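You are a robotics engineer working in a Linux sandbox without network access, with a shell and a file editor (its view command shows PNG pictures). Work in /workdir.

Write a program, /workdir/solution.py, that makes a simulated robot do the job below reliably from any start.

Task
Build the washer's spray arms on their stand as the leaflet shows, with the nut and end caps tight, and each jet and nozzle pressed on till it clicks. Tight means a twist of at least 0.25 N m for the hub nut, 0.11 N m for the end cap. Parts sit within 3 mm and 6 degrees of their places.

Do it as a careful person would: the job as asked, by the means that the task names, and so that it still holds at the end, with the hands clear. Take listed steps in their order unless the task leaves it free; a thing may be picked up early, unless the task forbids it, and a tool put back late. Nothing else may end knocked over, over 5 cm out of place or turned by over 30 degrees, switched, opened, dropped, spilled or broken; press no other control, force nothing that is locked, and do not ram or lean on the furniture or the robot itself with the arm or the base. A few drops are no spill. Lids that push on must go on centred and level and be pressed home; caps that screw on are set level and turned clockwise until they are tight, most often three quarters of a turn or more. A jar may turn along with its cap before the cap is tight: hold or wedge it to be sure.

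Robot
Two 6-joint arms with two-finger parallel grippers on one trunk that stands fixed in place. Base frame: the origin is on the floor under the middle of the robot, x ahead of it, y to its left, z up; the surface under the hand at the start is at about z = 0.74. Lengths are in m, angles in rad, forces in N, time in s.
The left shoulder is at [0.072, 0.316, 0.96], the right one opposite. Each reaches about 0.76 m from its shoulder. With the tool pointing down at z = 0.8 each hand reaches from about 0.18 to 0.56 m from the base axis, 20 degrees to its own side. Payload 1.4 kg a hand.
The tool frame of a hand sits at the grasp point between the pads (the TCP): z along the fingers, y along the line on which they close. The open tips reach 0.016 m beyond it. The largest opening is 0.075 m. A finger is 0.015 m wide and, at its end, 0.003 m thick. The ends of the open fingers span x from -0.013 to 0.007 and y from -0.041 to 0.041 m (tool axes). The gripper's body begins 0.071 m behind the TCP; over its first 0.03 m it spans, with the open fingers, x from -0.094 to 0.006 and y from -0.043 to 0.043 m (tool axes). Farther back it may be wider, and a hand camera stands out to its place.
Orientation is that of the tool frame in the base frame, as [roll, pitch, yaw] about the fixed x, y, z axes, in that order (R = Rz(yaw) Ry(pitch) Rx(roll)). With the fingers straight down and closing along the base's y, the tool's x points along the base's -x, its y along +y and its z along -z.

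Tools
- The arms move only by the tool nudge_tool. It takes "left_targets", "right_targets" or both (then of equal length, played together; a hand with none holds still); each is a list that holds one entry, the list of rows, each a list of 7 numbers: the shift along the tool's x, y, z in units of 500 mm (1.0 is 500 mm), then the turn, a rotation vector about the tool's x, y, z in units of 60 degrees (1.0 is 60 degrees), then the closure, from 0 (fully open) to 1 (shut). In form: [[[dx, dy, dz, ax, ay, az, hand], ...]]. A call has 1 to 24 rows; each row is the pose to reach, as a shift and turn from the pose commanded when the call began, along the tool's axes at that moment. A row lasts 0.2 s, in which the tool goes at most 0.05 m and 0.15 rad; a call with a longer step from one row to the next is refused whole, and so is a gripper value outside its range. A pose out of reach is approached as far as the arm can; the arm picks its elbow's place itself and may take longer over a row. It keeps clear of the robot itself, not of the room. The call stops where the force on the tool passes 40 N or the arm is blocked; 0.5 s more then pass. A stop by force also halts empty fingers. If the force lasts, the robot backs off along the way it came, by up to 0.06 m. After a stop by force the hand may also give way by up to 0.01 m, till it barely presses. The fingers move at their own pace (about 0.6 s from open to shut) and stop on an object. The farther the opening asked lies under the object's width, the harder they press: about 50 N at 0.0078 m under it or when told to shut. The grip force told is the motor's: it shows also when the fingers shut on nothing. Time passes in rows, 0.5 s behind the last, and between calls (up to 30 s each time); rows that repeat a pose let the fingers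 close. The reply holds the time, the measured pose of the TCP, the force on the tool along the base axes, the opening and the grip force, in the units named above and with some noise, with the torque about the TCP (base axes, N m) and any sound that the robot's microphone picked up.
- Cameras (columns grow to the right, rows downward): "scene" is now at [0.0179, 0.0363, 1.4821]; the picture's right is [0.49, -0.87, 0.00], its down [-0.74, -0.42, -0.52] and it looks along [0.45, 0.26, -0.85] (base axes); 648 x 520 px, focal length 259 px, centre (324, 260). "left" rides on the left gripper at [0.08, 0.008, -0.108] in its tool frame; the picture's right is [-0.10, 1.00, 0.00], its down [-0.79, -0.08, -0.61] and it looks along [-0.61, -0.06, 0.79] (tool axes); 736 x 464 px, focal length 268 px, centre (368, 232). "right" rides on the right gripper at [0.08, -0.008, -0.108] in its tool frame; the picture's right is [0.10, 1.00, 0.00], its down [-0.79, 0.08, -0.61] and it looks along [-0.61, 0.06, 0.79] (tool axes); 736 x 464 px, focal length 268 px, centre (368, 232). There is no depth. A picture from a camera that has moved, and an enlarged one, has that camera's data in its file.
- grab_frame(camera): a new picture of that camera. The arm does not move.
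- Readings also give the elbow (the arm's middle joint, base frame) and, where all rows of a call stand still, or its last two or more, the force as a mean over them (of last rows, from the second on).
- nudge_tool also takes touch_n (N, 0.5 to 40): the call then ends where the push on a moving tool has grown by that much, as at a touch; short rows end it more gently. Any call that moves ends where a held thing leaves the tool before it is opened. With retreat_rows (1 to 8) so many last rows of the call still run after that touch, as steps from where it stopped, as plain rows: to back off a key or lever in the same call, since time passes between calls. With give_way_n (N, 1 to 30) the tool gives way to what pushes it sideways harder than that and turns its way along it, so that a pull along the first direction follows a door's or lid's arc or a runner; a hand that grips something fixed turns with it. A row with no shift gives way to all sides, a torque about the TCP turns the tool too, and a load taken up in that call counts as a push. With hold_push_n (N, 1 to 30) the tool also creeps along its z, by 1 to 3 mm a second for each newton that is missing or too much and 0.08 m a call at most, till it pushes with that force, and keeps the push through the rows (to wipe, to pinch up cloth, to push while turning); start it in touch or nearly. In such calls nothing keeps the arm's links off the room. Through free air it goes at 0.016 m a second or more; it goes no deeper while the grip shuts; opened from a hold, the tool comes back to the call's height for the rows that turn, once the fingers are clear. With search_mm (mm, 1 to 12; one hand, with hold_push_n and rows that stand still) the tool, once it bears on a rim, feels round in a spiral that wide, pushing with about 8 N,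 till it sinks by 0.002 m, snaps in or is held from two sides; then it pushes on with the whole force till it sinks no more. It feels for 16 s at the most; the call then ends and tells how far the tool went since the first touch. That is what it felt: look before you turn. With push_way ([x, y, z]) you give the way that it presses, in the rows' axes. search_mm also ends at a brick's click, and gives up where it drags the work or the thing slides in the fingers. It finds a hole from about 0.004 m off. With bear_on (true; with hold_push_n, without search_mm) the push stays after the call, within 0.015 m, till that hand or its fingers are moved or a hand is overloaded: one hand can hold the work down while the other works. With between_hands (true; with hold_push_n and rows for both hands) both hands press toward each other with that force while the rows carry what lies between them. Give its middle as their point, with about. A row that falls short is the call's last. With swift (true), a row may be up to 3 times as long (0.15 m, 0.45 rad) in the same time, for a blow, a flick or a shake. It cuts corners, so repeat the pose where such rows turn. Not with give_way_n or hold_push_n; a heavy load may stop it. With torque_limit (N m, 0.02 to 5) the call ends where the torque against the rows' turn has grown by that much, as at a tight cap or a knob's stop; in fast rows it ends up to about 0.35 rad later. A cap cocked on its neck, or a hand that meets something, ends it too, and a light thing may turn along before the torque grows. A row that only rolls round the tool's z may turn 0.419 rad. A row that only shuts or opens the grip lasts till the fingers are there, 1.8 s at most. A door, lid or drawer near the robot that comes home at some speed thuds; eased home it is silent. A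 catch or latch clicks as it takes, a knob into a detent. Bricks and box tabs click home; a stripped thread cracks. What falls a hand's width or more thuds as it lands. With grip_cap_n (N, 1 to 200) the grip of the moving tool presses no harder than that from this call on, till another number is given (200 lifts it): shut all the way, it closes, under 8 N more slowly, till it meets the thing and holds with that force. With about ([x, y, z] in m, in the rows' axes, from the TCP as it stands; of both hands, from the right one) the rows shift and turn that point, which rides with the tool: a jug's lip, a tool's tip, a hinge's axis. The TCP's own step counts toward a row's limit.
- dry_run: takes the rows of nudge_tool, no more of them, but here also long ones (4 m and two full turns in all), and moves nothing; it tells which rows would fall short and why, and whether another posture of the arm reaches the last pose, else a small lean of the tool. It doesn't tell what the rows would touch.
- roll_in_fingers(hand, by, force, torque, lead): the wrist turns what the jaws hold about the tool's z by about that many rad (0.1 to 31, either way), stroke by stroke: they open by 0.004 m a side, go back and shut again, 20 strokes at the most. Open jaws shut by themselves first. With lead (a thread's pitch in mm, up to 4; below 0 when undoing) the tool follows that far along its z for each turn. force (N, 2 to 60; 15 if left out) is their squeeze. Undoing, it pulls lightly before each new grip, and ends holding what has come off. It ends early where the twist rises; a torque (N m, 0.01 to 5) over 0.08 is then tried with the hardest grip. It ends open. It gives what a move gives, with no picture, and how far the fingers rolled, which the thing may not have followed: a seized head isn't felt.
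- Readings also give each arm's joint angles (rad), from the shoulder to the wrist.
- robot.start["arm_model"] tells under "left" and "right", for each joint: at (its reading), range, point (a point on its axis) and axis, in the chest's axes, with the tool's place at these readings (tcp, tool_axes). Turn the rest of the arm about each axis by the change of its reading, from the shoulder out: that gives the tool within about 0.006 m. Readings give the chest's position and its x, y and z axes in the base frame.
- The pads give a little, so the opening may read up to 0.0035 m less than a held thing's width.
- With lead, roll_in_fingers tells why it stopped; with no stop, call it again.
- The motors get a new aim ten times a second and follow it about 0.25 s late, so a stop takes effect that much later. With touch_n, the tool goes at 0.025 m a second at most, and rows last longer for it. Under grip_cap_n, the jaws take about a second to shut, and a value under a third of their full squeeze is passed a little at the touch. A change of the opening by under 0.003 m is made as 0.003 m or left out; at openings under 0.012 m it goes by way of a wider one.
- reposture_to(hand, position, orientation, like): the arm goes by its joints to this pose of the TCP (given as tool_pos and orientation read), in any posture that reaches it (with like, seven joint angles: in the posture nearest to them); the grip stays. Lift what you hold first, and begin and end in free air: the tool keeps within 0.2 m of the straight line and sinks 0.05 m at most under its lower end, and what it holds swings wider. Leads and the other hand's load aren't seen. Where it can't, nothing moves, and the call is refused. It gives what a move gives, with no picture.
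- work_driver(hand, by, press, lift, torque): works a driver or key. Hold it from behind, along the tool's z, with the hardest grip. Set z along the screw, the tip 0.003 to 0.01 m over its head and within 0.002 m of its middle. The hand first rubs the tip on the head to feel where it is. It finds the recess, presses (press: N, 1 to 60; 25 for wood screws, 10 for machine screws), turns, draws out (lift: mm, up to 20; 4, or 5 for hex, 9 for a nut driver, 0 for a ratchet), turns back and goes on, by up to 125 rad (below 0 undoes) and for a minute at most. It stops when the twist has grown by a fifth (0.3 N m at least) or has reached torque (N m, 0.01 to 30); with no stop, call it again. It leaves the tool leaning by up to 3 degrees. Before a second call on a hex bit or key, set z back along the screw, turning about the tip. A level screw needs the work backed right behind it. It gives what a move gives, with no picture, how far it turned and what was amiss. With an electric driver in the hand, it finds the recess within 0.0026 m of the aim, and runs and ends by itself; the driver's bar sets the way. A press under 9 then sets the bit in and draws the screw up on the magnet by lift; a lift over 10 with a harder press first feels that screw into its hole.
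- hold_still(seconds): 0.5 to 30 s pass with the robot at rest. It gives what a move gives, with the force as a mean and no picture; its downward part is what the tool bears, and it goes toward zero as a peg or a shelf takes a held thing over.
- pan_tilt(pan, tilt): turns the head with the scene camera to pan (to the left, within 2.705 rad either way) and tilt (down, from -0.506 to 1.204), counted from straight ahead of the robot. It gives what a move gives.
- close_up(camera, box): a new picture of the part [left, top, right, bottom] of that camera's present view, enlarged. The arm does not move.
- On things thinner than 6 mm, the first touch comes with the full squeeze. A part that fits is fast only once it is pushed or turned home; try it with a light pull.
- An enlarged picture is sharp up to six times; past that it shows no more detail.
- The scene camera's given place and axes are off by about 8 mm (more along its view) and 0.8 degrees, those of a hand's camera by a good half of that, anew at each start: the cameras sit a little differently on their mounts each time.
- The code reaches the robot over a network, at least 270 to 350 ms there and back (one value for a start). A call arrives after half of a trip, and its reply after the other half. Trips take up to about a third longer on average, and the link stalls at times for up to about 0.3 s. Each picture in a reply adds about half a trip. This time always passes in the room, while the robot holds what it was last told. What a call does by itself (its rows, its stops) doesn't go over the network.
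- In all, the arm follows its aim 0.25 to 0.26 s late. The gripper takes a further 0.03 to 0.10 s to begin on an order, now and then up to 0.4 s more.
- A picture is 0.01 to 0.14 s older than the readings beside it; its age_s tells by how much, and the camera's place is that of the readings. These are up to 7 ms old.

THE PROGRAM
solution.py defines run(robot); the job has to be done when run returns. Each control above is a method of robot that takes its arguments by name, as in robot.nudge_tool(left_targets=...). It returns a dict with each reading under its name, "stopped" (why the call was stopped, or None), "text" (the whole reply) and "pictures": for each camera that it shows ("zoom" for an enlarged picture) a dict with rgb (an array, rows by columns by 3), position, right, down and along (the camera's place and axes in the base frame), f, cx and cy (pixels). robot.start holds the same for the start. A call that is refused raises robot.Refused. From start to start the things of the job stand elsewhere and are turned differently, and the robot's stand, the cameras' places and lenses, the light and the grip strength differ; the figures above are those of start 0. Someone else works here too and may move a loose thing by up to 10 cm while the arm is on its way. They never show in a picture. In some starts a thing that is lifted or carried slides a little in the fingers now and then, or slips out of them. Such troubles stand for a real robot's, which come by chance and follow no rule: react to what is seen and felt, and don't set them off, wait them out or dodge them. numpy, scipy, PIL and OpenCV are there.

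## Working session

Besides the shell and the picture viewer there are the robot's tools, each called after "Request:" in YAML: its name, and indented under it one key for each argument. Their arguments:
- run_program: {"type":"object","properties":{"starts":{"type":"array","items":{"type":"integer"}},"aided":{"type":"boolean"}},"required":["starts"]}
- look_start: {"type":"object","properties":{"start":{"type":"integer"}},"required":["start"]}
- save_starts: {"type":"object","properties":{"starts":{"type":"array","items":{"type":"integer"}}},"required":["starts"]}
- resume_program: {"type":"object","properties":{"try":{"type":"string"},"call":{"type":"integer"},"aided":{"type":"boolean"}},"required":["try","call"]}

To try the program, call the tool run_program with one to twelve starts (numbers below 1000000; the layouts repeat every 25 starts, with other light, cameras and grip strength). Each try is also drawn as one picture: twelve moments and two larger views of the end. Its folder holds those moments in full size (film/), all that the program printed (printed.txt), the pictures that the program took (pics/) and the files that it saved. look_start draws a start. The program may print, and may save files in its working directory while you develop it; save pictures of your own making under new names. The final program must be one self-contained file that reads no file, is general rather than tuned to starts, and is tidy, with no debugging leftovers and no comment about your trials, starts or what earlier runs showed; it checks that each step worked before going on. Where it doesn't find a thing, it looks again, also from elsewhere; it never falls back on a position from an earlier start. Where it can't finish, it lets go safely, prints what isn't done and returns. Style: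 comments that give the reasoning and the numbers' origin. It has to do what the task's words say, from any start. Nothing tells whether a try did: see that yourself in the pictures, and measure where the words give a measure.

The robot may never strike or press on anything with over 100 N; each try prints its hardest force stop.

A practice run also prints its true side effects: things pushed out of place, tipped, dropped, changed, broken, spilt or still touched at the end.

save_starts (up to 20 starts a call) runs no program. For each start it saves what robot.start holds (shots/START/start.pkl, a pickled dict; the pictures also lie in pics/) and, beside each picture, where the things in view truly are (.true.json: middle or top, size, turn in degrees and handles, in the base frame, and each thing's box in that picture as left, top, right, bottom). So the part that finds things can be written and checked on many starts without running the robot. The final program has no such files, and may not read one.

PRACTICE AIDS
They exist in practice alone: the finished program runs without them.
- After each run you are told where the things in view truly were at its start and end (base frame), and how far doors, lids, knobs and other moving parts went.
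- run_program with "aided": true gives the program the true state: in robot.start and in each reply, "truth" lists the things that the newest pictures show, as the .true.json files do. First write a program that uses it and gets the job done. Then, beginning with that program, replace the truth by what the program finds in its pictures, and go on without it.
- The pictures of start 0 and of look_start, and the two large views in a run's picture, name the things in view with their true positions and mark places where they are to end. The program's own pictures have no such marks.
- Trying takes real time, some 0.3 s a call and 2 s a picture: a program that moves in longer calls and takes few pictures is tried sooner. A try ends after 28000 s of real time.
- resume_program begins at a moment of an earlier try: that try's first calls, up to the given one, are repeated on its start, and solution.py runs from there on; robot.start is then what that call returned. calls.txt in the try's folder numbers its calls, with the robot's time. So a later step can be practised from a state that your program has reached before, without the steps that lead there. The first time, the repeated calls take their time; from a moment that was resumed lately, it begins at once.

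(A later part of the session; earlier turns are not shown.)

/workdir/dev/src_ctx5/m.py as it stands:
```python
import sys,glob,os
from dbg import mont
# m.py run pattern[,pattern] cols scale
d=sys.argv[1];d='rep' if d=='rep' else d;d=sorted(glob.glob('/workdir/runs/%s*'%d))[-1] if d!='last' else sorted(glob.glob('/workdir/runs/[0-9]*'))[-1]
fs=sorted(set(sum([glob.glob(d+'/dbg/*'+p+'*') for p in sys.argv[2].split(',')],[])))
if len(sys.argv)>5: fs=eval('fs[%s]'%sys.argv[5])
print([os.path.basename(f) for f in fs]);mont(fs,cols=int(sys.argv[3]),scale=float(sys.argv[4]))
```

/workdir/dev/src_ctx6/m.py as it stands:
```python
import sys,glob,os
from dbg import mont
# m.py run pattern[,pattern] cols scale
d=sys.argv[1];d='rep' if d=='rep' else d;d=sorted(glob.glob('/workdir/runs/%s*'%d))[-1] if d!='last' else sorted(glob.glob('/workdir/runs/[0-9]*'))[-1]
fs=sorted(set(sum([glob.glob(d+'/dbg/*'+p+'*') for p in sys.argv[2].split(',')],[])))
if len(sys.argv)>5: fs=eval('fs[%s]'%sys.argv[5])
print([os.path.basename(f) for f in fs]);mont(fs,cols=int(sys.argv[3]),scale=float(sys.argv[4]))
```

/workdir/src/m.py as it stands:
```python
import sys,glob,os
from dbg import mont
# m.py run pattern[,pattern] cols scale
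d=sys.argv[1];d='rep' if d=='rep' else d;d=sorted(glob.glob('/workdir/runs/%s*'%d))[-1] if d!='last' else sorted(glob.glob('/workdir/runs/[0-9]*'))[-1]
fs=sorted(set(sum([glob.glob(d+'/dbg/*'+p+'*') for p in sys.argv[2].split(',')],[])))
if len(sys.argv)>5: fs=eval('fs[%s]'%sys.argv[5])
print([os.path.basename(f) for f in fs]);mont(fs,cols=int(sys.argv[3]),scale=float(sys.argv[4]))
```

```bash
cd /workdir/runs; sed -n 132,400p 029_start1/out.txt | sed 's/  */ /g' | grep -v "locate\| settle \| dip \|board " | cut -c1-210
```

```text
=== checkpoint calibrated call 62 t 143
 stand [ 0.9 3.1 -1.2 0.2 0.1 0.5] 0.92
 settled [-0.5 -1.8 0. -0.3 -0.2 -0.1] high -2.8
 post 0.0179 [-1.3 2.2 -2.9 0.4 0.8 -0.1]
 dragged [15.1 -3. -0.7 -1.5 -2.2 0.7] [11.3, -7.3, 6.4] 0.0182
 dragged [13.5 -2.9 -0.6 -1.7 -2.4 0.6] [14.8, -7.5, 5.9] 0.0182
 dragged [27.2 -7. -0.2 -2.9 -5.2 1.3] [18.9, -7.6, 3.3] 0.0187
 dragged [ 36.6 -11.8 2.2 -3.3 -8. 1.5] [23.5, -7.2, 0.2] 0.0187
 dragged [12.9 -7. -1.6 -1.9 -3.3 0.7] [19.9, -5.8, -1.4] 0.019
 dragged [ 5.5 -3.9 -1.1 -0.4 -1.4 0.6] [20.9, -8.3, -3.0] 0.0187
 dragged [-3.4 2.8 0.1 0.8 0.6 -0. ] [20.8, -7.5, -3.4] 0.0182
 dragged [-6.2 3. -0. 1. 0.9 -0.8] [18.8, -7.4, -4.4] 0.0179
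 stand [ 1.5 -5.4 0.3 -0.1 0.3 0.6] 0.92
=== checkpoint placed call 81 t 179
---- seat 0 bearing ring
 inspect bearing ring 0.97 [-0.1 -1.9 0.9] [-0.0062 -0.0087 0.9999] ground 0.7486
 plan bearing ring 4.3 left tilts [5, 5] roomy 1 1 to None
 hover bearing ring 0.98 [-2.1 2.2 0.4 0.4 0.2 -0. ]
 settled [-0.5 -0.5 0. 0.1 -0.2 0. ] high 2.2
 shut 0.0507 52.1 [ 1.2 1. 0.1 -0. -0. 4.3]
 grip bearing ring 0.73 0.79 change [-0.2 -0.3 -0.3 0.4 -0. 0.2] middle [ 0.2 -0.3 13.4] sd [0.1 0.1 0.2 0.2 0.2 0.8] width 0.0507
 guide [0.83, 0.82, 0.81] [0.91] [ 2. 1.7 -1.2 -0. 0.2 0.3] sd [0.1 0.1 0.2 0.1 0.1 0.1]
 grip bearing ring 0.73 0.64 change [ 0.6 0.5 -0.6 -0.2 1.7 0.1] middle [ 0.7 0.2 12.8] sd [0.1 0.1 0.2 0.2 0.3 1. ] width 0.0507
 settled [ 1.2 -0.7 0. -0.6 -0.8 0. ] high 6.3
 guide [0.86, 0.84, 0.84] [0.89] [-0.6 -1. 0.7 0.1 0. -0.2] sd [0.1 0.1 0.1 0.1 0.1 0.1]
 settled [-0.4 -0.4 0. 0.2 -1.1 0. ] high 5.3
 entered [-0.9 1.1 52.5] [-1.3, -0.3, 2.2] 0.0507
 lowered [0.4 1.3 0.8] [1.3, -1.3, 5.1] 0.0507
 guide [0.77, 0.75, 0.75] [0.91] [ 0.4 -0.1 0.5 -0.2 -0.1 -0. ] sd [0.1 0.1 0.1 0.1 0. 0.1]
 mounted bearing ring 0.92 0.82 [ 1.1 -0.1 -0.4 -0.2 0.3 -0.2] [0.86 0.86 0.87 0.85 0.85 0.75 0.73 0.69 0.66 0.61 0.56 0.52 0.43 0.43 0.4 0.4 0.38]
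=== checkpoint bearing ring call 109 t 226
---- seat 1 wash arm
 inspect wash arm 0.71 [-0.5 -2.3 -1. ] [-0.0053 0.0059 1. ] ground 0.756
 plan wash arm 3.6 left tilts [10, 10] roomy 1 1 to None
 hover wash arm 0.66 [-0.4 3. -1.8 -0. -0.2 0.3]
 settled [-0. -0.4 0. 0.1 -0.4 -0.1] high 9.9
 shut 0.0478 51.9 [-1.5 0.5 -2.7 -0.1 0.6 0.2]
 grip wash arm 0.5 0.73 change [-0.9 0.3 -1.6 0.1 0.1 -0. ] middle [-3.2 0.3 7.2] sd [0.4 0.2 0.4 0.6 0.2 0.1] width 0.0478
 guide [0.98, 0.97, 0.95] [1.0] [ 0.7 0.6 -0.7 -0. 0. 0.2] sd [0.1 0.3 0.1 0.2 0.3 0. ]
 grip wash arm 0.55 0.78 change [ 0.5 -0.2 -0. -0.2 0.2 0.2] middle [-2.8 0.1 7.2] sd [0.2 0.4 0.4 0.2 0.5 0.1] width 0.0478
 settled [ 0.4 -0.8 0. -0.6 -0.8 -0.5] high 7.8
 guide [0.98, 0.94, 0.94] [1.0] [ 0. -0.5 0.7 -0.1 0. -0.2] sd [0.2 1. 0.1 0.2 0.6 0. ]
 settled [-0.2 -0.4 0. -0.4 -0.8 0.6] high 8.6
 entered [-0.5 0.9 42.5] [-6.7, 5.2, -2.0] 0.0478
 lowered [0.3 1. 0.7] [1.2, 0.0, 0.3] 0.0478
 guide [0.89, 0.88, 0.87] [0.96] [-0.6 -0.9 -0.2 -0.1 0. -0.1] sd [0.1 0.2 0.1 0.1 0. 0.1]
 mounted wash arm 0.73 0.77 [ 0.2 -0.3 -1.5 -0.2 0.4 0.4] [0.68 0.69 0.66 0.69 0.68 0.56 0.44 0.27 0.2 0.19 0.21 0.19 0.18 0.17 0.12 0.13 0.2 ]
=== checkpoint wash arm call 138 t 272
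---- seat 2 spacer
 inspect spacer 0.95 [ 2.7 -2.5 2.3] [-0.0159 0.0102 0.9998] ground 0.7499
 plan spacer 7.2 right tilts [50, 50] roomy 1 1 to (array([ 0.24, -0.06, 0.74]), array([0., 0., 1.]))
 hover spacer 0.94 [-2.3 -0.1 4.6 -0.5 -1.1 0. ]
 settled [-1.3 -0.1 0. 0.9 0. 0. ] high 8.3
 shut 0.0447 51.9 [-0.2 -0.3 -0.2 -1. 0.1 1.1]
 grip spacer 0.93 0.98 change [-1.3 0.1 0.6 -0. 0.4 -0.1] middle [ 0.8 0.1 13.2] sd [0.2 0.1 0. 0.1 0.1 1.5] width 0.0447
 grip spacer 0.95 0.99 change [ 0.2 0.2 -0.2 0.1 -0.1 -0.1] middle [ 1.1 0.3 13. ] sd [0.1 0.2 0. 0.1 0.1 1.5] width 0.0447
 put [-6.4 -3.6 1.2 -0.6 1.1 0. ]
 inspect spacer 0.95 [ 2.4 -1.2 -2.2] [ 0.0124 -0.0027 0.9999] ground 0.7375
 plan spacer 3.5 left tilts [10, 10] roomy 1 1 to None
 hover spacer 0.95 [ 1. 0.5 -1.8 -0.6 0.2 0. ]
 settled [-1.1 -0.2 0. -0.2 -0. 0. ] high 6.8
 shut 0.0447 52.1 [ 1.4 0. -0.3 0.2 0. -0.2]
 grip spacer 0.81 0.69 change [-2.3 0.3 0.7 0.2 -0.2 -0.3] middle [-2.5 0.3 12.3] sd [0.1 0.2 0.2 0.2 0.2 1.1] width 0.0447
 guide [0.74, 0.61, 0.53] [0.78] [ 0.1 0.9 -3.5 -0.7 0.1 0.3] sd [0.1 0.3 0.5 0.1 0.3 0. ]
 post 0.79 [-0.4 0.1 0.9 -0. -0. -0.1]
 grip spacer 0.81 0.66 change [ 0.5 -0.2 -0.2 -0.2 0.2 -0.3] middle [-2.1 0.1 12.1] sd [0.1 0.2 0.2 0.2 0.2 1.1] width 0.0447
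 settled [-0.2 0. 0. -0.3 -0.6 0. ] high 6.0
 guide [0.65, 0.56, 0.4] [0.83] [ 0.8 0. -0.2 0. -0.1 -0.1] sd [0.1 0.3 0.4 0.1 0.3 0. ]
 post 0.84 [-0.3 0.2 1.1 0. -0. -0.1]
 settled [ 0.6 0.1 0. -0.3 -0.7 0. ] high 5.7
 entered [-1.3 -0.3 21.4] [0.0, 0.8, 2.5] 0.0447
 lowered [-0.4 0.2 -0.7] [-0.4, 0.4, 4.0] 0.0447
 guide [0.66, 0.52, 0.44] [0.81] [-0.3 0.5 1.1 0.3 0.2 -0.1] sd [0.1 0.2 0.4 0.1 0.3 0. ]
 post 0.94 [-0.3 -0.5 0.6 0. -0. 0.2]
 mounted spacer 0.85 0.69 [ 0.7 0.7 -0.9 0. 0. -0.2] [0.85 0.84 0.85 0.83 0.81 0.72 0.66 0.53 0.49 0.46 0.45 0.41 0.39 0.36 0.31 0.26 0.26]
=== checkpoint spacer call 194 t 378
---- seat 3 rinse arm
 inspect rinse arm 0.64 [ 3.6 -3.3 -1.7] [-0.0105 -0.0118 0.9999] ground 0.7549
 plan rinse arm 3.9 right tilts [15, 15] roomy 1 1 to None
 hover rinse arm 0.63 [-0.2 1. -2.1 -0.1 -1. 0.2]
 settled [-1.2 -0.5 0. -0.3 -0.2 -0.3] high 4.3
 shut 0.0437 52.1 [ 2.5 1.1 -4.8 0.4 0.2 0.4]
 grip rinse arm 0.5 0.8 change [-0.2 0.1 -1.3 0.1 1. -0. ] middle [0.9 0.1 6.7] sd [0.4 0.2 0.3 0.5 0.2 0.1] width 0.0437
 guide [0.5, 0.45, 0.36] [0.8] [ 3.4 0.1 0.4 0.2 0. -0.5] sd [0.1 0.1 0.1 0.1 0.3 0.1]
 post 0.92 [ 0.4 -0.6 0.3 0.1 -0. 0.2]
 grip rinse arm 0.53 0.74 change [-0.3 -0.2 0.7 0.4 -0.2 -0.1] middle [ 0.6 -0.1 7.4] sd [0.4 0.2 0.4 0.4 0.3 0.1] width 0.0437
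 settled [ 0.7 0.4 0. 0.2 -0.9 0.1] high 8.6
 guide [0.51, 0.42, 0.21] [0.77] [-3.8 1.5 -1.3 -0.2 0.1 0.6] sd [0.1 0.1 0.1 0.1 0.3 0.1]
 post 0.91 [ 0.2 -0.5 0. 0. -0. -0.4]
 settled [-0.8 0.4 0. -0.4 -1.5 0. ] high 4.3
 entered [ 0.1 -0.4 4.1] [0.3, -0.5, 1.4] 0.0437
 lowered [ 0.3 -0.6 2.1] [-3.1, -5.4, 3.3] 0.0437
 guide [0.66, 0.31, 0.3] [0.82] [-0.1 1.2 0.6 0.2 -0. 0.1] sd [0.1 0.1 0.1 0.1 0.3 0.1]
 post 0.91 [ 0.2 -0.3 0. -0. -0. 0.2]
 mounted rinse arm 0.65 0.85 [ 0.1 0.3 -1.4 -0.2 0.2 -0. ] [0.66 0.61 0.64 0.66 0.59 0.56 0.45 0.25 0.2 0.16 0.14 0.09 0.09 0.09 0.07 0.08 0.08]
=== checkpoint rinse arm call 231 t 439
---- seat 4 thrust washer
 inspect thrust washer 0.96 [0.5 1.2 0.6] [-0.0013 0.0249 0.9997] ground 0.7582
 plan thrust washer 3.8 right tilts [15, 15] roomy 1 1 to None
 hover thrust washer 0.94 [ 0.8 -2.2 1.1 -0.3 0.4 -0.1]
 settled [-0.4 -0.2 0. 0.2 -0.3 0. ] high 7.1
 shut 0.0346 52.0 [ 2. 0.2 1.2 -0.3 0. 0.9]
 grip thrust washer 0.89 0.82 change [ 0.7 -0.1 0.2 -0.1 0.6 -0.1] middle [ 3.5 -0.1 15.4] sd [0.3 0. 0.3 0.2 0.2 1. ] width 0.0346
 guide [0.64, 0.6, 0.55] [0.82] [ 2.5 -2.5 -1.2 0.2 -0.1 -0.1] sd [0.2 0.2 0.3 0.2 0.1 0.1]
 post 0.75 [ 0.3 0.1 0.9 -0. 0. -0.1]
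 grip thrust washer 0.95 0.82 change [-0.5 0.1 0.3 -0.1 -0.1 0.1] middle [ 3. 0. 15.7] sd [0.2 0.2 0.3 0.2 0.2 1.1] width 0.0346
 settled [ 1. 1.5 0. 0.1 -0.9 0. ] high 5.8
 guide [0.69, 0.61, 0.56] [0.75] [-1.5 1.6 -2.1 0.4 -0.3 0.2] sd [0.1 0.1 0.2 0.2 0.2 0.1]
 post 0.76 [ 0.1 -0. -0.1 -0. 0. -0. ]
 settled [ 0.9 0.8 0. 0.1 -2. 0. ] high 7.6
 entered [-0.9 -1. 10.9] [-5.3, -6.6, 0.1] 0.0346
 lowered [-0.9 -0.2 1.6] [1.9, 0.1, 7.6] 0.0346
 guide [0.66, 0.65, 0.46] [0.76] [-2.6 2.3 0.8 0.2 0.4 0.2] sd [0.1 0.1 0.2 0.2 0.2 0.1]
 post 0.74 [ 0.6 -0.2 -0.1 -0. 0. 0.3]
 mounted thrust washer 0.88 0.83 [-0.4 -0.4 -0.2 0.6 -0.4 -0.1] [0.65 0.77 0.89 0.88 0.86 0.85 0.7 0.42 0.29 0.18 0.14 0.09 0.05 0.03 0.02 0.01 0. ]
=== checkpoint thrust washer call 265 t 492
---- seat 5 hub nut
 inspect hub nut 0.79 [ 1.4 -1.8 1.2] [-0.0003 0.0211 0.9998] ground 0.749
 plan hub nut 3.8 right tilts [10, 10] roomy 1 1 to None
 hover hub nut 0.78 [ 0.2 -1.7 1.1 -0.6 -0.4 -0.3]
 settled [ 0.5 -0. 0. -0.1 0.2 0. ] high 4.2
 shut 0.0372 52.1 [ 0.1 -0.2 -0.2 -0.1 -0.3 -8.2]
 grip hub nut 0.65 0.87 change [ 0.3 -0.1 0.5 0. 0. 0.1] middle [ 0.2 -0.1 12.5] sd [0.2 0.2 0.2 0.2 0.2 1.1] width 0.0372
 guide [0.63, 0.63, 0.58] [0.82] [ 2.5 -2.6 -3. 0.2 -0.3 -0.3] sd [0.1 0.1 0.2 0.2 0.1 0.1]
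 post 0.75 [0.2 0.3 0.6 0. 0. 0.1]
 grip hub nut 0.7 0.91 change [ 0.1 -0. 0.1 0.1 0. -0.2] middle [ 0.3 -0.1 12.6] sd [0.2 0.2 0.2 0.2 0.2 1.1] width 0.0372
 settled [ 1.1 0. 0. 0.7 -0.6 0. ] high 1.0
 settled [ 0.8 0.2 0. 0.6 -0.6 0. ] high 1.5
 guide [0.63, 0.55, 0.5] [0.84] [-1.1 1.1 -0.1 -1.2 -0.3 0.3] sd [0.1 0.1 0.2 0.3 0.3 0.1]
 post 0.69 [-0.2 0.1 0.2 0. -0. -0.2]
 settled [ 0.2 0.2 0. -0.8 -1.1 0. ] high 2.9
 entered [-0.4 -2.1 9.7] [-5.1, -4.7, 4.3] 0.0372
 tighten left 230
 guide [0.59, 0.52, 0.46] [0.86] [-0.8 0.8 -2.1 0.5 0.2 0.5] sd [0.1 0.1 0.2 0.2 0.1 0. ]
 mounted hub nut 0.78 0.86 [ 0. -0.1 11.1 0.2 0.3 -0. ] [0.34 0.37 0.36 0.33 0.31 0.32 0.31 0.31 0.33 0.4 0.5 0.7 0.79 0.8 0.79 0.75 0.76]
 settled [-0.5 0.6 0. -0.1 0.2 0. ] high -1.5
 stroke 177 True [ 0.5 -4.6 -1.5] [4.6, -5.3, -0.4] [-0.24, -0.35, 0.13] 0.0369
 settled [-0.4 0.8 0. -0.2 -0. 0. ] high 0.5
 stroke 177 True [ 0.4 -4.4 -0.1] [5.0, -2.8, 0.3] [-0.22, -0.2, 0.09] 0.0369
 settled [ 0.5 -0.1 0. -0.1 -0.1 0. ] high -1.1
 stroke 178 True [ 0.5 -4.2 -1.6] [5.7, -5.8, 0.1] [-0.1, 0.18, 0.08] 0.0372
 settled [-0.1 -0.2 0. -0.1 0. 0. ] high -1.1
 stroke 178 True [ 0.3 -4.6 -1.6] [4.9, -6.2, 0.8] [-0.16, -0.02, 0.11] 0.0372
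 settled [ 0.1 0.1 0. -0.4 -0.1 0. ] high 0.8
 stroke 177 True [ 0.1 -4.8 0.5] [4.2, -5.2, 0.9] [-0.11, -0.14, 0.09] 0.0372
 settled [ 0.1 0.4 0. -0.1 -0.1 0. ] high -1.6
 stroke 177 True [ 0.4 -4.4 -1.8] [5.2, -5.0, -0.1] [-0.18, -0.33, 0.12] 0.0369
 settled [-0.1 0.4 0. -0.2 -0.3 0. ] high -0.3
 stroke 177 True [ 0.3 -4.8 -0.9] [5.2, -4.0, 1.0] [-0.26, -0.33, 0.11] 0.0369
 settled [ 1.4 -0.6 0. -0.1 -0.2 0. ] high -1.8
 stroke 177 True [ 0.7 -4.1 -1.7] [5.2, -5.1, -1.3] [-0.37, -0.17, 0.08] 0.0369
 settled [ 0.1 -0. 0. -0.1 -0.1 0. ] high 0.3
 stroke 177 True [ 0.5 -4.4 -0.2] [4.2, -5.1, 0.4] [-0.37, -0.22, 0.12] 0.0369
 settled [-0.4 0.2 0. -0.2 -0.2 0. ] high -0.5
 stroke 177 True [ 0.3 -4.4 -1.2] [6.6, -5.4, 0.3] [-0.12, -0.03, 0.1] 0.0369
 settled [ 1.4 -0.5 0. -0.2 -0.3 0. ] high 0.1
 stroke 177 True [ 0.4 -4.1 -1. ] [4.9, -5.1, 2.1] [-0.27, -0.19, 0.07] 0.0369
 settled [ 0.3 -0.5 0. -0.2 -0.4 0. ] high -0.1
 stroke 177 True [ 0.6 -4.5 -0.4] [4.2, -4.9, 1.1] [-0.34, -0.29, 0.16] 0.0369
 settled [-0. -0.7 0. -0.4 -0.1 0. ] high -1.0
 [391 nudge_tool 805s] {'torque_limit': 0.4} ['stopped in row 20 (left hand): the torque grew by the amount asked; the commanded pose is now the measured one']
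 stroke 134 False [ 2.1 -4.3 -1.6] [0.9, -0.3, 0.1] [-0.06, 0.09, -0.03] 0.0369
 settled [ 0.6 -0.5 0. -0.1 0.1 0. ] high -1.6
 [397 nudge_tool 817s] {'torque_limit': 0.4} ['stopped in row 4 (left hand): the torque grew by the amount asked; the commanded pose is now the measured one']
 stroke 7 False [ 3.1 -0.7 -1.5] [-0.3, 1.0, -0.4] [-0.28, -0.26, 0.02] 0.0367
 guide [0.56, 0.54, 0.47] [0.76] [-0.1 -1.8 -2.4 -0.3 -0.3 -2.2] sd [0.1 0.1 0.3 0.3 0.2 0.1]
 mounted hub nut 0.69 0.83 [-0.7 0.3 2.2 0.2 -0.5 0.2] [0.5 0.64 0.63 0.66 0.66 0.65 0.67 0.57 0.46 0.31 0.23 0.18 0.16 0.1 0.06 0.06 0.03]
 tight 6.3 turns
=== checkpoint hub nut call 402 t 821
---- seat 6 end cap
 inspect end cap 0.83 [0.7 0.5 2.6] [-0.0216 -0.0117 0.9997] ground 0.7503
```

```bash
cd /workdir/runs; sed -n 104,118p 029_start6/out.txt | sed 's/  */ /g' | cut -c1-400; grep -n "right arm\|fall\|reach" 029_start6/out.txt | head
```

```text
 stand [ 0. -2.4 -3.2 -0.2 0.3 0. ] 0.93
 stand [ 1.1 -2.9 0.7 -0.2 -0.1 -0.6] 0.89
 stand [-0.8 0.3 -0.6 0.2 0. -0.2] 0.92
 stand [-1.7 -0. 0.1 0.1 0.1 0. ] 0.89
 stand [ 4. 0.2 2.8 -0.1 -0.6 0. ] 0.89
 stand [ 0.9 -0.3 -0.5 -0.2 0.1 -0.1] 0.9
calibrated left [ 1.1 0. -0.3 1.3 1.3 -0.1] [ 1.7 -0.6 6.9 -0.6 -0. 0. ] [-4.8 8.7 -3.4 -0.1 -0.7 0. ] [ 0. 0.07 0.01 0.32 0.16 -0.06 0.1 0.05 0.07 0.13 0.16 0.1 ]
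 flat 0.92 [ 1.5 0. -0. ] [0.5 0.5 0.9 0.1 0.1 0.2]
 stand [11.5 19.2 45.7 4.2 -2. 0.3] 0.91
 stand [-5.7 -4. -4.6 0.3 0.2 0.3] 0.91
 stand [ 1.7 0.7 6.5 0.1 -0.4 -0.3] 0.82
 stand [-1.5 1.4 2.6 0.3 -0.1 -0.1] 0.88
 [47 nudge_tool 109s] {} ['right hand out of reach, approached as far as the arm can: row 9 (row 9: the arm would meet the other arm; short by 0.005 m and 0.017 rad)']
SETBACK the right arm was stopped on its way [('calibrate', 2192), ('calibrate', 1059), ('travel', 931), ('follow', 671)]
=== checkpoint setback call 48 t 110
116:   [47 nudge_tool 109s] {} ['right hand out of reach, approached as far as the arm can: row 9 (row 9: the arm would meet the other arm; short by 0.005 m and 0.017 rad)']
117:SETBACK the right arm was stopped on its way [('calibrate', 2192), ('calibrate', 1059), ('travel', 931), ('follow', 671)]
223:   [77 nudge_tool 174s] {} ['right hand out of reach, approached as far as the arm can: row 7 (row 7: the arm would meet the other arm; short by 0.022 m and 0.052 rad)']
224:SETBACK the right arm was stopped on its way [('calibrate', 2192), ('calibrate', 1059), ('travel', 931), ('follow', 671)]
326:   [99 nudge_tool 222s] {} ['right hand out of reach, approached as far as the arm can: row 7 (row 7: the arm would meet the other arm; short by 0.007 m and 0.035 rad)']
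327:SETBACK the right arm was stopped on its way [('calibrate', 2192), ('calibrate', 1059), ('travel', 931), ('follow', 671)]
```

```bash
cd /workdir/runs; f() { sed -n $2p 029_start$1/out.txt | sed 's/  */ /g' | grep -v "locate\| settle \| dip \|board \|settled\|cand \|found \|flat " | cut -c1-210; }; f 1 400,514; echo ======; f 3 370,500
```

```text
 inspect end cap 0.83 [0.7 0.5 2.6] [-0.0216 -0.0117 0.9997] ground 0.7503
 plan end cap 3.7 left tilts [10, 10] roomy 1 1 to None
 hover end cap 0.9 [ 0.5 1.4 2.9 -0. -1.2 0.3]
 shut 0.0265 51.7 [1.4 0.2 0. 0.3 0.5 4.6]
 grip end cap 0.88 0.85 change [ 0.1 0.5 1.6 -0.4 0.3 -0. ] middle [ 1.2 0.4 13.5] sd [0.1 0.1 0.1 0.2 0.1 1.1] width 0.0265
 guide [0.7, 0.67, 0.67] [0.94] [ 0.5 1.1 -1.6 0.1 0.2 -0.5] sd [0.4 0.1 0.9 0.3 0.2 0.1]
 grip end cap 0.78 0.89 change [-0.4 -0.3 -0.1 0.1 0. -0. ] middle [ 0.8 0.1 13.4] sd [0.1 0.1 0.1 0.2 0.2 1.1] width 0.0265
 guide [0.71, 0.68, 0.67] [0.92] [-2.7 -1.7 0.5 -0.1 0.3 -0.4] sd [0.3 0.1 0.6 0.2 0.2 0.1]
 entered [0.1 0.6 5.7] [-9.5, 10.8, 3.8] 0.0265
 tighten right 230
 guide [0.56, 0.52, 0.5] [0.8] [ 2.1 -3.3 -0.7 -0.4 0.2 -0.2] sd [0.1 0.1 0.1 0.1 0.2 0. ]
 mounted end cap 0.71 0.7 [ 0. 0.6 8.3 -1.1 -0.8 -0.2] [0.35 0.38 0.39 0.51 0.51 0.49 0.48 0.6 0.69 0.7 0.71 0.68 0.63 0.53 0.4 0.33 0.29]
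 stroke 176 True [0.6 5.2 0. ] [7.1, 4.7, -0.5] [-0.13, -0.25, 0.08] 0.0265
 stroke 177 True [ 2. 4.5 -1.7] [6.1, 5.1, -0.3] [0.01, -0.29, 0.1] 0.0265
 stroke 177 True [3.6 3.9 0.1] [7.8, 3.9, 0.1] [0.02, -0.2, 0.13] 0.0268
 stroke 177 True [ 2.4 4.4 -1.3] [6.7, 5.3, -0.8] [-0.24, 0.07, 0.1] 0.0268
 stroke 177 True [ 2.6 4.2 -2.4] [6.0, 6.2, 0.4] [-0.28, 0.07, 0.11] 0.0268
 stroke 177 True [ 3. 4.7 -0.4] [6.6, 5.0, 0.3] [-0.13, -0.05, 0.13] 0.0268
 [491 nudge_tool 1032s] {'torque_limit': 0.25} ['stopped in row 6 (right hand): the torque grew by the amount asked; the commanded pose is now the measured one']
 stroke 24 False [ 2. 3.1 -1. ] [0.0, -0.4, -0.5] [0.07, -0.08, -0.01] 0.0265
 [497 nudge_tool 1040s] {'torque_limit': 0.25} ['stopped in row 3 (right hand): the torque grew by the amount asked; the commanded pose is now the measured one']
 stroke 3 False [ 2.2 2.1 -1.9] [-1.2, -1.6, 1.0] [0.05, 0.04, 0.06] 0.0265
 guide [0.55, 0.53, 0.53] [0.83] [ 0.9 2.6 -0.7 0. 0. 1.2] sd [0.2 0.2 0.4 0.2 0.2 0.1]
 mounted end cap 0.77 0.72 [-0.6 -0.3 2.6 0.4 -0.7 -0. ] [0.42 0.56 0.75 0.77 0.77 0.76 0.64 0.5 0.36 0.28 0.23 0.2 0.2 0.18 0.16 0.17 0.18]
 tight 3.02 turns
=== checkpoint end cap call 502 t 1045
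---- seat 7 end cap
 inspect end cap 0.89 [-0.6 2.6 3.7] [-0.0216 -0.0125 0.9997] ground 0.7513
 plan end cap 3.4 left tilts [5, 5] roomy 1 1 to None
 hover end cap 0.89 [ 0.7 -0.7 3.3 0.5 -1.3 -0.1]
 shut 0.0265 51.9 [ 0.9 0. 0.2 -0.3 0.6 -1.9]
 grip end cap 0.86 0.87 change [-0.1 0.2 1.9 0.2 0.3 -0. ] middle [ 0.4 0.2 13.4] sd [0.1 0.1 0.1 0.2 0.1 1.1] width 0.0265
 guide [0.67, 0.6, 0.6] [0.93] [ 0.5 1.2 0.2 -0. 0.2 0.2] sd [0.1 0.1 0.3 0.2 0.2 0.1]
 grip end cap 0.8 0.9 change [-0.3 -0. -0.1 -0. 0. 0.1] middle [ 0.1 0.2 13.3] sd [0.1 0.1 0.1 0.2 0.2 1.1] width 0.0265
 guide [0.7, 0.68, 0.63] [0.93] [ 1.2 -0.2 -0.4 -0.1 -0.3 -0.1] sd [0.1 0.1 0.4 0.2 0.1 0.1]
 entered [-0.6 -0.1 5.4] [-5.5, 4.7, 14.1] 0.0265
 tighten left 240
 guide [0.56, 0.54, 0.49] [0.84] [ 0.4 -0.1 -0.5 -0. -0. -0.2] sd [0.1 0.1 0.2 0.1 0.2 0. ]
 mounted end cap 0.74 0.7 [ 0.3 0.7 8.9 -1.1 0.9 -0.1] [0.3 0.33 0.34 0.45 0.43 0.42 0.47 0.63 0.71 0.71 0.73 0.69 0.61 0.48 0.39 0.31 0.24]
 stroke 177 True [ 2.6 0.2 -1.4] [3.6, -0.7, 0.1] [-0.04, -0.28, 0.08] 0.0265
 stroke 178 True [ 3. 0.3 -0.1] [4.3, -1.6, -0.5] [-0.03, 0.1, 0.1] 0.0265
 stroke 177 True [ 2.6 0.1 -2.2] [4.7, -3.2, -0.5] [0.14, -0.13, 0.09] 0.0265
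 stroke 177 True [ 2.9 0.3 -1. ] [5.2, -2.8, 1.2] [-0.12, 0.11, 0.07] 0.0265
 stroke 177 True [ 2.9 0.7 -1.7] [6.4, -3.0, 0.0] [0.04, 0.17, 0.09] 0.0268
 stroke 177 True [ 3.9 1.5 -1.8] [6.3, -1.8, 0.1] [-0.04, 0.16, 0.13] 0.0268
 [579 nudge_tool 1227s] {'torque_limit': 0.25} ['stopped in row 5 (left hand): the torque grew by the amount asked; the commanded pose is now the measured one']
 stroke 22 False [ 3.3 0.2 -0.2] [0.1, 0.6, -0.1] [-0.02, -0.07, -0.02] 0.0268
 [585 nudge_tool 1236s] {'torque_limit': 0.25} ['stopped in row 3 (left hand): the torque grew by the amount asked; the commanded pose is now the measured one']
 stroke 4 False [ 3.7 -0.1 0. ] [-0.3, 0.4, 0.6] [0.01, -0.08, 0.06] 0.0265
 guide [0.7, 0.67, 0.67] [0.93] [ 1.3 1.3 -0.2 -0.2 0.2 -1.1] sd [0.2 0.1 0.5 0.2 0.2 0.1]
 mounted end cap 0.86 0.76 [-0.8 0.5 3.3 -1.1 -1.2 -0.2] [0.56 0.75 0.86 0.84 0.84 0.84 0.74 0.6 0.44 0.35 0.31 0.3 0.31 0.28 0.3 0.3 0.27]
 tight 3.02 turns
=== checkpoint end cap call 590 t 1240
======
=== checkpoint hub nut call 368 t 754
---- seat 6 end cap
 inspect end cap 0.9 [-0.1 1.7 2.5] [-0.0148 -0.0111 0.9998] ground 0.7422
 plan end cap 3.7 left tilts [5, 5] roomy 1 1 to None
 hover end cap 0.91 [ 0.2 1.2 3.7 1.4 -0.5 0. ]
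 shut 0.0266 51.7 [-1.2 -0.5 -0.2 -0.6 1.1 1.3]
 grip end cap 0.84 0.84 change [-0.6 -0.4 3.1 -0. 0.4 0. ] middle [-2.1 -0.4 14.3] sd [0.1 0.1 0.1 0.2 0.2 1.1] width 0.0266
 guide [0.65, 0.63, 0.62] [0.92] [-1. -0.2 -1.2 -0.1 0.4 -0.6] sd [0.2 0.2 0.7 0.3 0.1 0.1]
 grip end cap 0.78 0.83 change [ 0.2 0.1 0.4 0.1 0.1 -0.1] middle [-1.9 -0.2 14.7] sd [0.1 0.1 0.2 0.2 0.2 1.1] width 0.0266
 guide [0.66, 0.64, 0.63] [0.9] [-1.1 -1.4 0.8 0.3 -0.5 -0.2] sd [0.2 0.1 0.5 0.2 0.2 0.1]
 entered [-0. -0.1 5. ] [-7.7, 10.9, 2.8] 0.0266
 tighten right 235
 guide [0.75, 0.72, 0.72] [0.81] [ 1.1 1.2 -0.1 -0. 0.2 -0.2] sd [0.3 0.2 0.9 0.5 0.2 0.2]
 mounted end cap 0.72 0.69 [-0.4 0.3 7.8 -0.7 -1.5 0.1] [0.34 0.38 0.39 0.52 0.53 0.49 0.46 0.6 0.7 0.7 0.7 0.64 0.5 0.38 0.3 0.25 0.22]
 stroke 177 True [-0.4 3.1 -1.2] [6.3, 5.2, 0.2] [-0.01, -0.01, 0.09] 0.027
 stroke 177 True [ 1.9 2.4 -1.3] [5.9, 4.8, 0.5] [0.27, -0.01, 0.09] 0.027
 stroke 177 True [ 1.4 2.4 -1.4] [7.0, 4.1, -0.4] [-0.03, 0.01, 0.1] 0.0266
 stroke 177 True [ 2.4 2.3 -1.9] [6.1, 6.0, 0.4] [-0.08, -0.05, 0.1] 0.0266
 stroke 177 True [ 2.1 2.6 -1. ] [6.2, 5.5, -0.3] [0.0, -0.06, 0.08] 0.0266
 stroke 177 True [ 1.7 1.9 -1.2] [6.1, 5.1, -0.2] [0.2, -0.02, 0.21] 0.0266
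 [455 nudge_tool 965s] {'torque_limit': 0.25} ['stopped in row 5 (right hand): the torque grew by the amount asked; the commanded pose is now the measured one']
 stroke 15 False [ 2.3 0.7 -1.9] [0.6, -1.3, 0.6] [0.16, -0.15, 0.2] 0.0266
 [461 nudge_tool 974s] {'torque_limit': 0.25} ['stopped in row 4 (right hand): the torque grew by the amount asked; the commanded pose is now the measured one']
 stroke 8 False [ 0.8 2. -2. ] [-0.2, -1.0, 0.2] [0.25, -0.04, -0.04] 0.0266
 guide [0.62, 0.51, 0.41] [0.57, 0.51, 0.42] [-5.4 6.4 -2.6 0.1 0.1 0. ] sd [0.2 0.3 0.4 0.2 0.6 0.1]
 mounted end cap 0.27 0.25 [-0.3 -0.8 -2.9 0.6 -0.4 -0.2] [ 0.24 0.16 0.12 0.19 0.18 0.17 0.18 0.17 0.11 0.12 0.14 0.15 0.14 0.13 0.08 0.02 -0.02]
 tight 3.02 turns
SETBACK the end cap is stuck before it is home [('fill', 2268), ('tighten', 1878)]
=== checkpoint setback call 466 t 978
 truth [('arm stand', [0.367, 0.111, 0.802], 0), ('bearing ring', [0.366, 0.112, 0.784], 0), ('wash arm', [0.367, 0.111, 0.804], 0), ('arm spacer', [0.367, 0.11, 0.818], 0), ('rinse arm', [0.367, 0.111, 0.838],
 tighten right 235
 guide [0.8, 0.77, 0.76] [0.83] [ 3.3 -0.5 -0.2 -0. 0.2 0.6] sd [0.4 0.2 1. 0.5 0.2 0.2]
 mounted end cap 0.81 0.74 [-0.6 0.5 2.4 -0.4 -1.3 -0.1] [0.52 0.72 0.79 0.79 0.8 0.74 0.6 0.45 0.39 0.33 0.29 0.24 0.24 0.23 0.21 0.18 0.2 ]
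 [487 nudge_tool 1016s] {'torque_limit': 0.25} ['stopped in row 4 (right hand): the torque grew by the amount asked; the commanded pose is now the measured one']
 stroke 4 False [ 0.8 0.7 -1.7] [-0.8, -0.4, 0.4] [-0.03, 0.12, 0.06] 0.0266
 [493 nudge_tool 1024s] {'torque_limit': 0.25} ['stopped in row 4 (right hand): the torque grew by the amount asked; the commanded pose is now the measured one']
 stroke 6 False [ 1. 1. -1.8] [-0.5, -0.6, 1.4] [-0.01, 0.04, 0.05] 0.0266
 guide [0.57, 0.5, 0.42] [0.79] [-1.4 0.7 -0.7 0.2 -0. 0.4] sd [0.1 0.1 0.1 0.1 0.2 0. ]
 mounted end cap 0.83 0.75 [-0.5 -0.6 3.1 1.2 -0.5 -0.3] [0.34 0.54 0.76 0.79 0.81 0.83 0.73 0.52 0.38 0.28 0.2 0.17 0.12 0.13 0.12 0.11 0.08]
 tight 0.03 turns
=== checkpoint end cap call 498 t 1029
---- seat 7 end cap
 inspect end cap 0.88 [-3.3 1.3 3.9] [-0.0211 -0.0134 0.9997] ground 0.7516
 plan end cap 3.5 left tilts [5, 5] roomy 1 1 to None
 hover end cap 0.05 [10.4 -6. -0. -0.1 0. 0. ]
SETBACK the end cap has been moved [('fill', 2263), ('fetch', 2215), ('pick', 1510), ('approach', 1500)]
=== checkpoint setback call 506 t 1048
 truth [('arm stand', [0.367, 0.111, 0.802], 0), ('bearing ring', [0.366, 0.112, 0.784], 0), ('wash arm', [0.367, 0.111, 0.804], 0), ('arm spacer', [0.367, 0.11, 0.818], 0), ('rinse arm', [0.367, 0.111, 0.838],
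```

```bash
cd /workdir/runs; ls 029_start13/dbg | grep -i "cap" | head -40; cd ../src; cat dbg.py; python m.py 029_start13 mounted_end,grip_end,inspect_end 4 0.55 0:12
```

```text
0489_173_inspect_end_cap_0.86.jpg
0495_175_hover_end_cap_0.90.jpg
0522_178_inspect_end_cap_0.86.jpg
0528_180_hover_end_cap_0.86.jpg
0535_182_grip_end_cap_0.72.jpg
0540_188_grip_end_cap_0.88.jpg
0554_198_mounted_end_cap_0.70.jpg
0607_204_mounted_end_cap_0.26.jpg
0622_211_mounted_end_cap_0.68.jpg
0640_217_mounted_end_cap_0.81.jpg
0646_219_inspect_end_cap_0.87.jpg
0649_221_hover_end_cap_0.91.jpg
0656_223_grip_end_cap_0.88.jpg
0660_229_grip_end_cap_0.83.jpg
0677_239_mounted_end_cap_0.69.jpg
0729_245_mounted_end_cap_0.77.jpg
0745_252_mounted_end_cap_0.78.jpg
0759_258_mounted_end_cap_0.58.jpg
0775_265_mounted_end_cap_0.80.jpg
0789_271_mounted_end_cap_0.58.jpg
0805_278_mounted_end_cap_0.80.jpg
0823_284_mounted_end_cap_0.80.jpg
0839_291_mounted_end_cap_0.78.jpg
0855_297_mounted_end_cap_0.61.jpg
0871_304_mounted_end_cap_0.82.jpg
0887_310_mounted_end_cap_0.64.jpg
0903_317_mounted_end_cap_0.81.jpg
0919_323_mounted_end_cap_0.67.jpg
from c_parts import *
import pickle,sys,time,glob
from PIL import Image
np.set_printoptions(precision=4,suppress=True,linewidth=180,legacy='1.25')
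def mont(ims,out='/workdir/pics/a.png',cols=2,scale=1.0):
    ims=[Image.open(m) if isinstance(m,str) else Image.fromarray(np.clip(m,0,255).astype(np.uint8)) for m in ims]
    if scale!=1: ims=[m.resize((int(m.width*scale),int(m.height*scale)),Image.LANCZOS) for m in ims]
    w=max(m.width for m in ims);h=max(m.height for m in ims)
    W=Image.new('RGB',(w*cols,h*((len(ims)+cols-1)//cols)))
    for i,m in enumerate(ims): W.paste(m,((i%cols)*w,(i//cols)*h))
    W.save(out)
def draw(view,items,count=600,text=''):
    im=np.clip(view.image,0,255).astype(np.uint8).copy()
    for k,(shape,T) in enumerate(items):
        for u in visible_edges(shape,T,view,count)[1]: im[int(round(u[1])),int(round(u[0]))]=[(255,0,255),(0,255,0),(255,255,0)][k%3]
    if text: cv2.putText(im,text,(3,13),0,.42,(0,0,0),3);cv2.putText(im,text,(3,13),0,.42,(255,255,255),1)
    return im
def mmdeg(x): return (np.asarray(x)*([1e3]*3+[57.3]*3)[:len(x)]).round(1)
KINDS={'bearing ring':RING,'wash arm':WASH_ARM,'arm spacer':SPACER,'rinse arm':RINSE_ARM,'thrust washer':WASHER,'hub nut':NUT,'end cap':CAP,'wash jet':JET,'rinse nozzle':NOZZLE,'arm stand':STAND}
def loadview(f):
    d=pickle.load(open(f,'rb'));v=View(cv2.imdecode(d['image'],1).astype(np.float32),d['f'],d['centre'],d['T'])
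    for k in d:
        if type(d[k]) is tuple and d[k][:1]==('@kind',): d[k]=[K for K in KINDS.values() if K.name==d[k][1]][0]
    return v,d
['0489_173_inspect_end_cap_0.86.jpg', '0522_178_inspect_end_cap_0.86.jpg', '0535_182_grip_end_cap_0.72.jpg', '0540_188_grip_end_cap_0.88.jpg', '0554_198_mounted_end_cap_0.70.jpg', '0607_204_mounted_end_cap_0.26.jpg', '0622_211_mounted_end_cap_0.68.jpg', '0640_217_mounted_end_cap_0.81.jpg', '0646_219_inspect_end_cap_0.87.jpg', '0656_223_grip_end_cap_0.88.jpg', '0660_229_grip_end_cap_0.83.jpg', '0677_239_mounted_end_cap_0.69.jpg']
```

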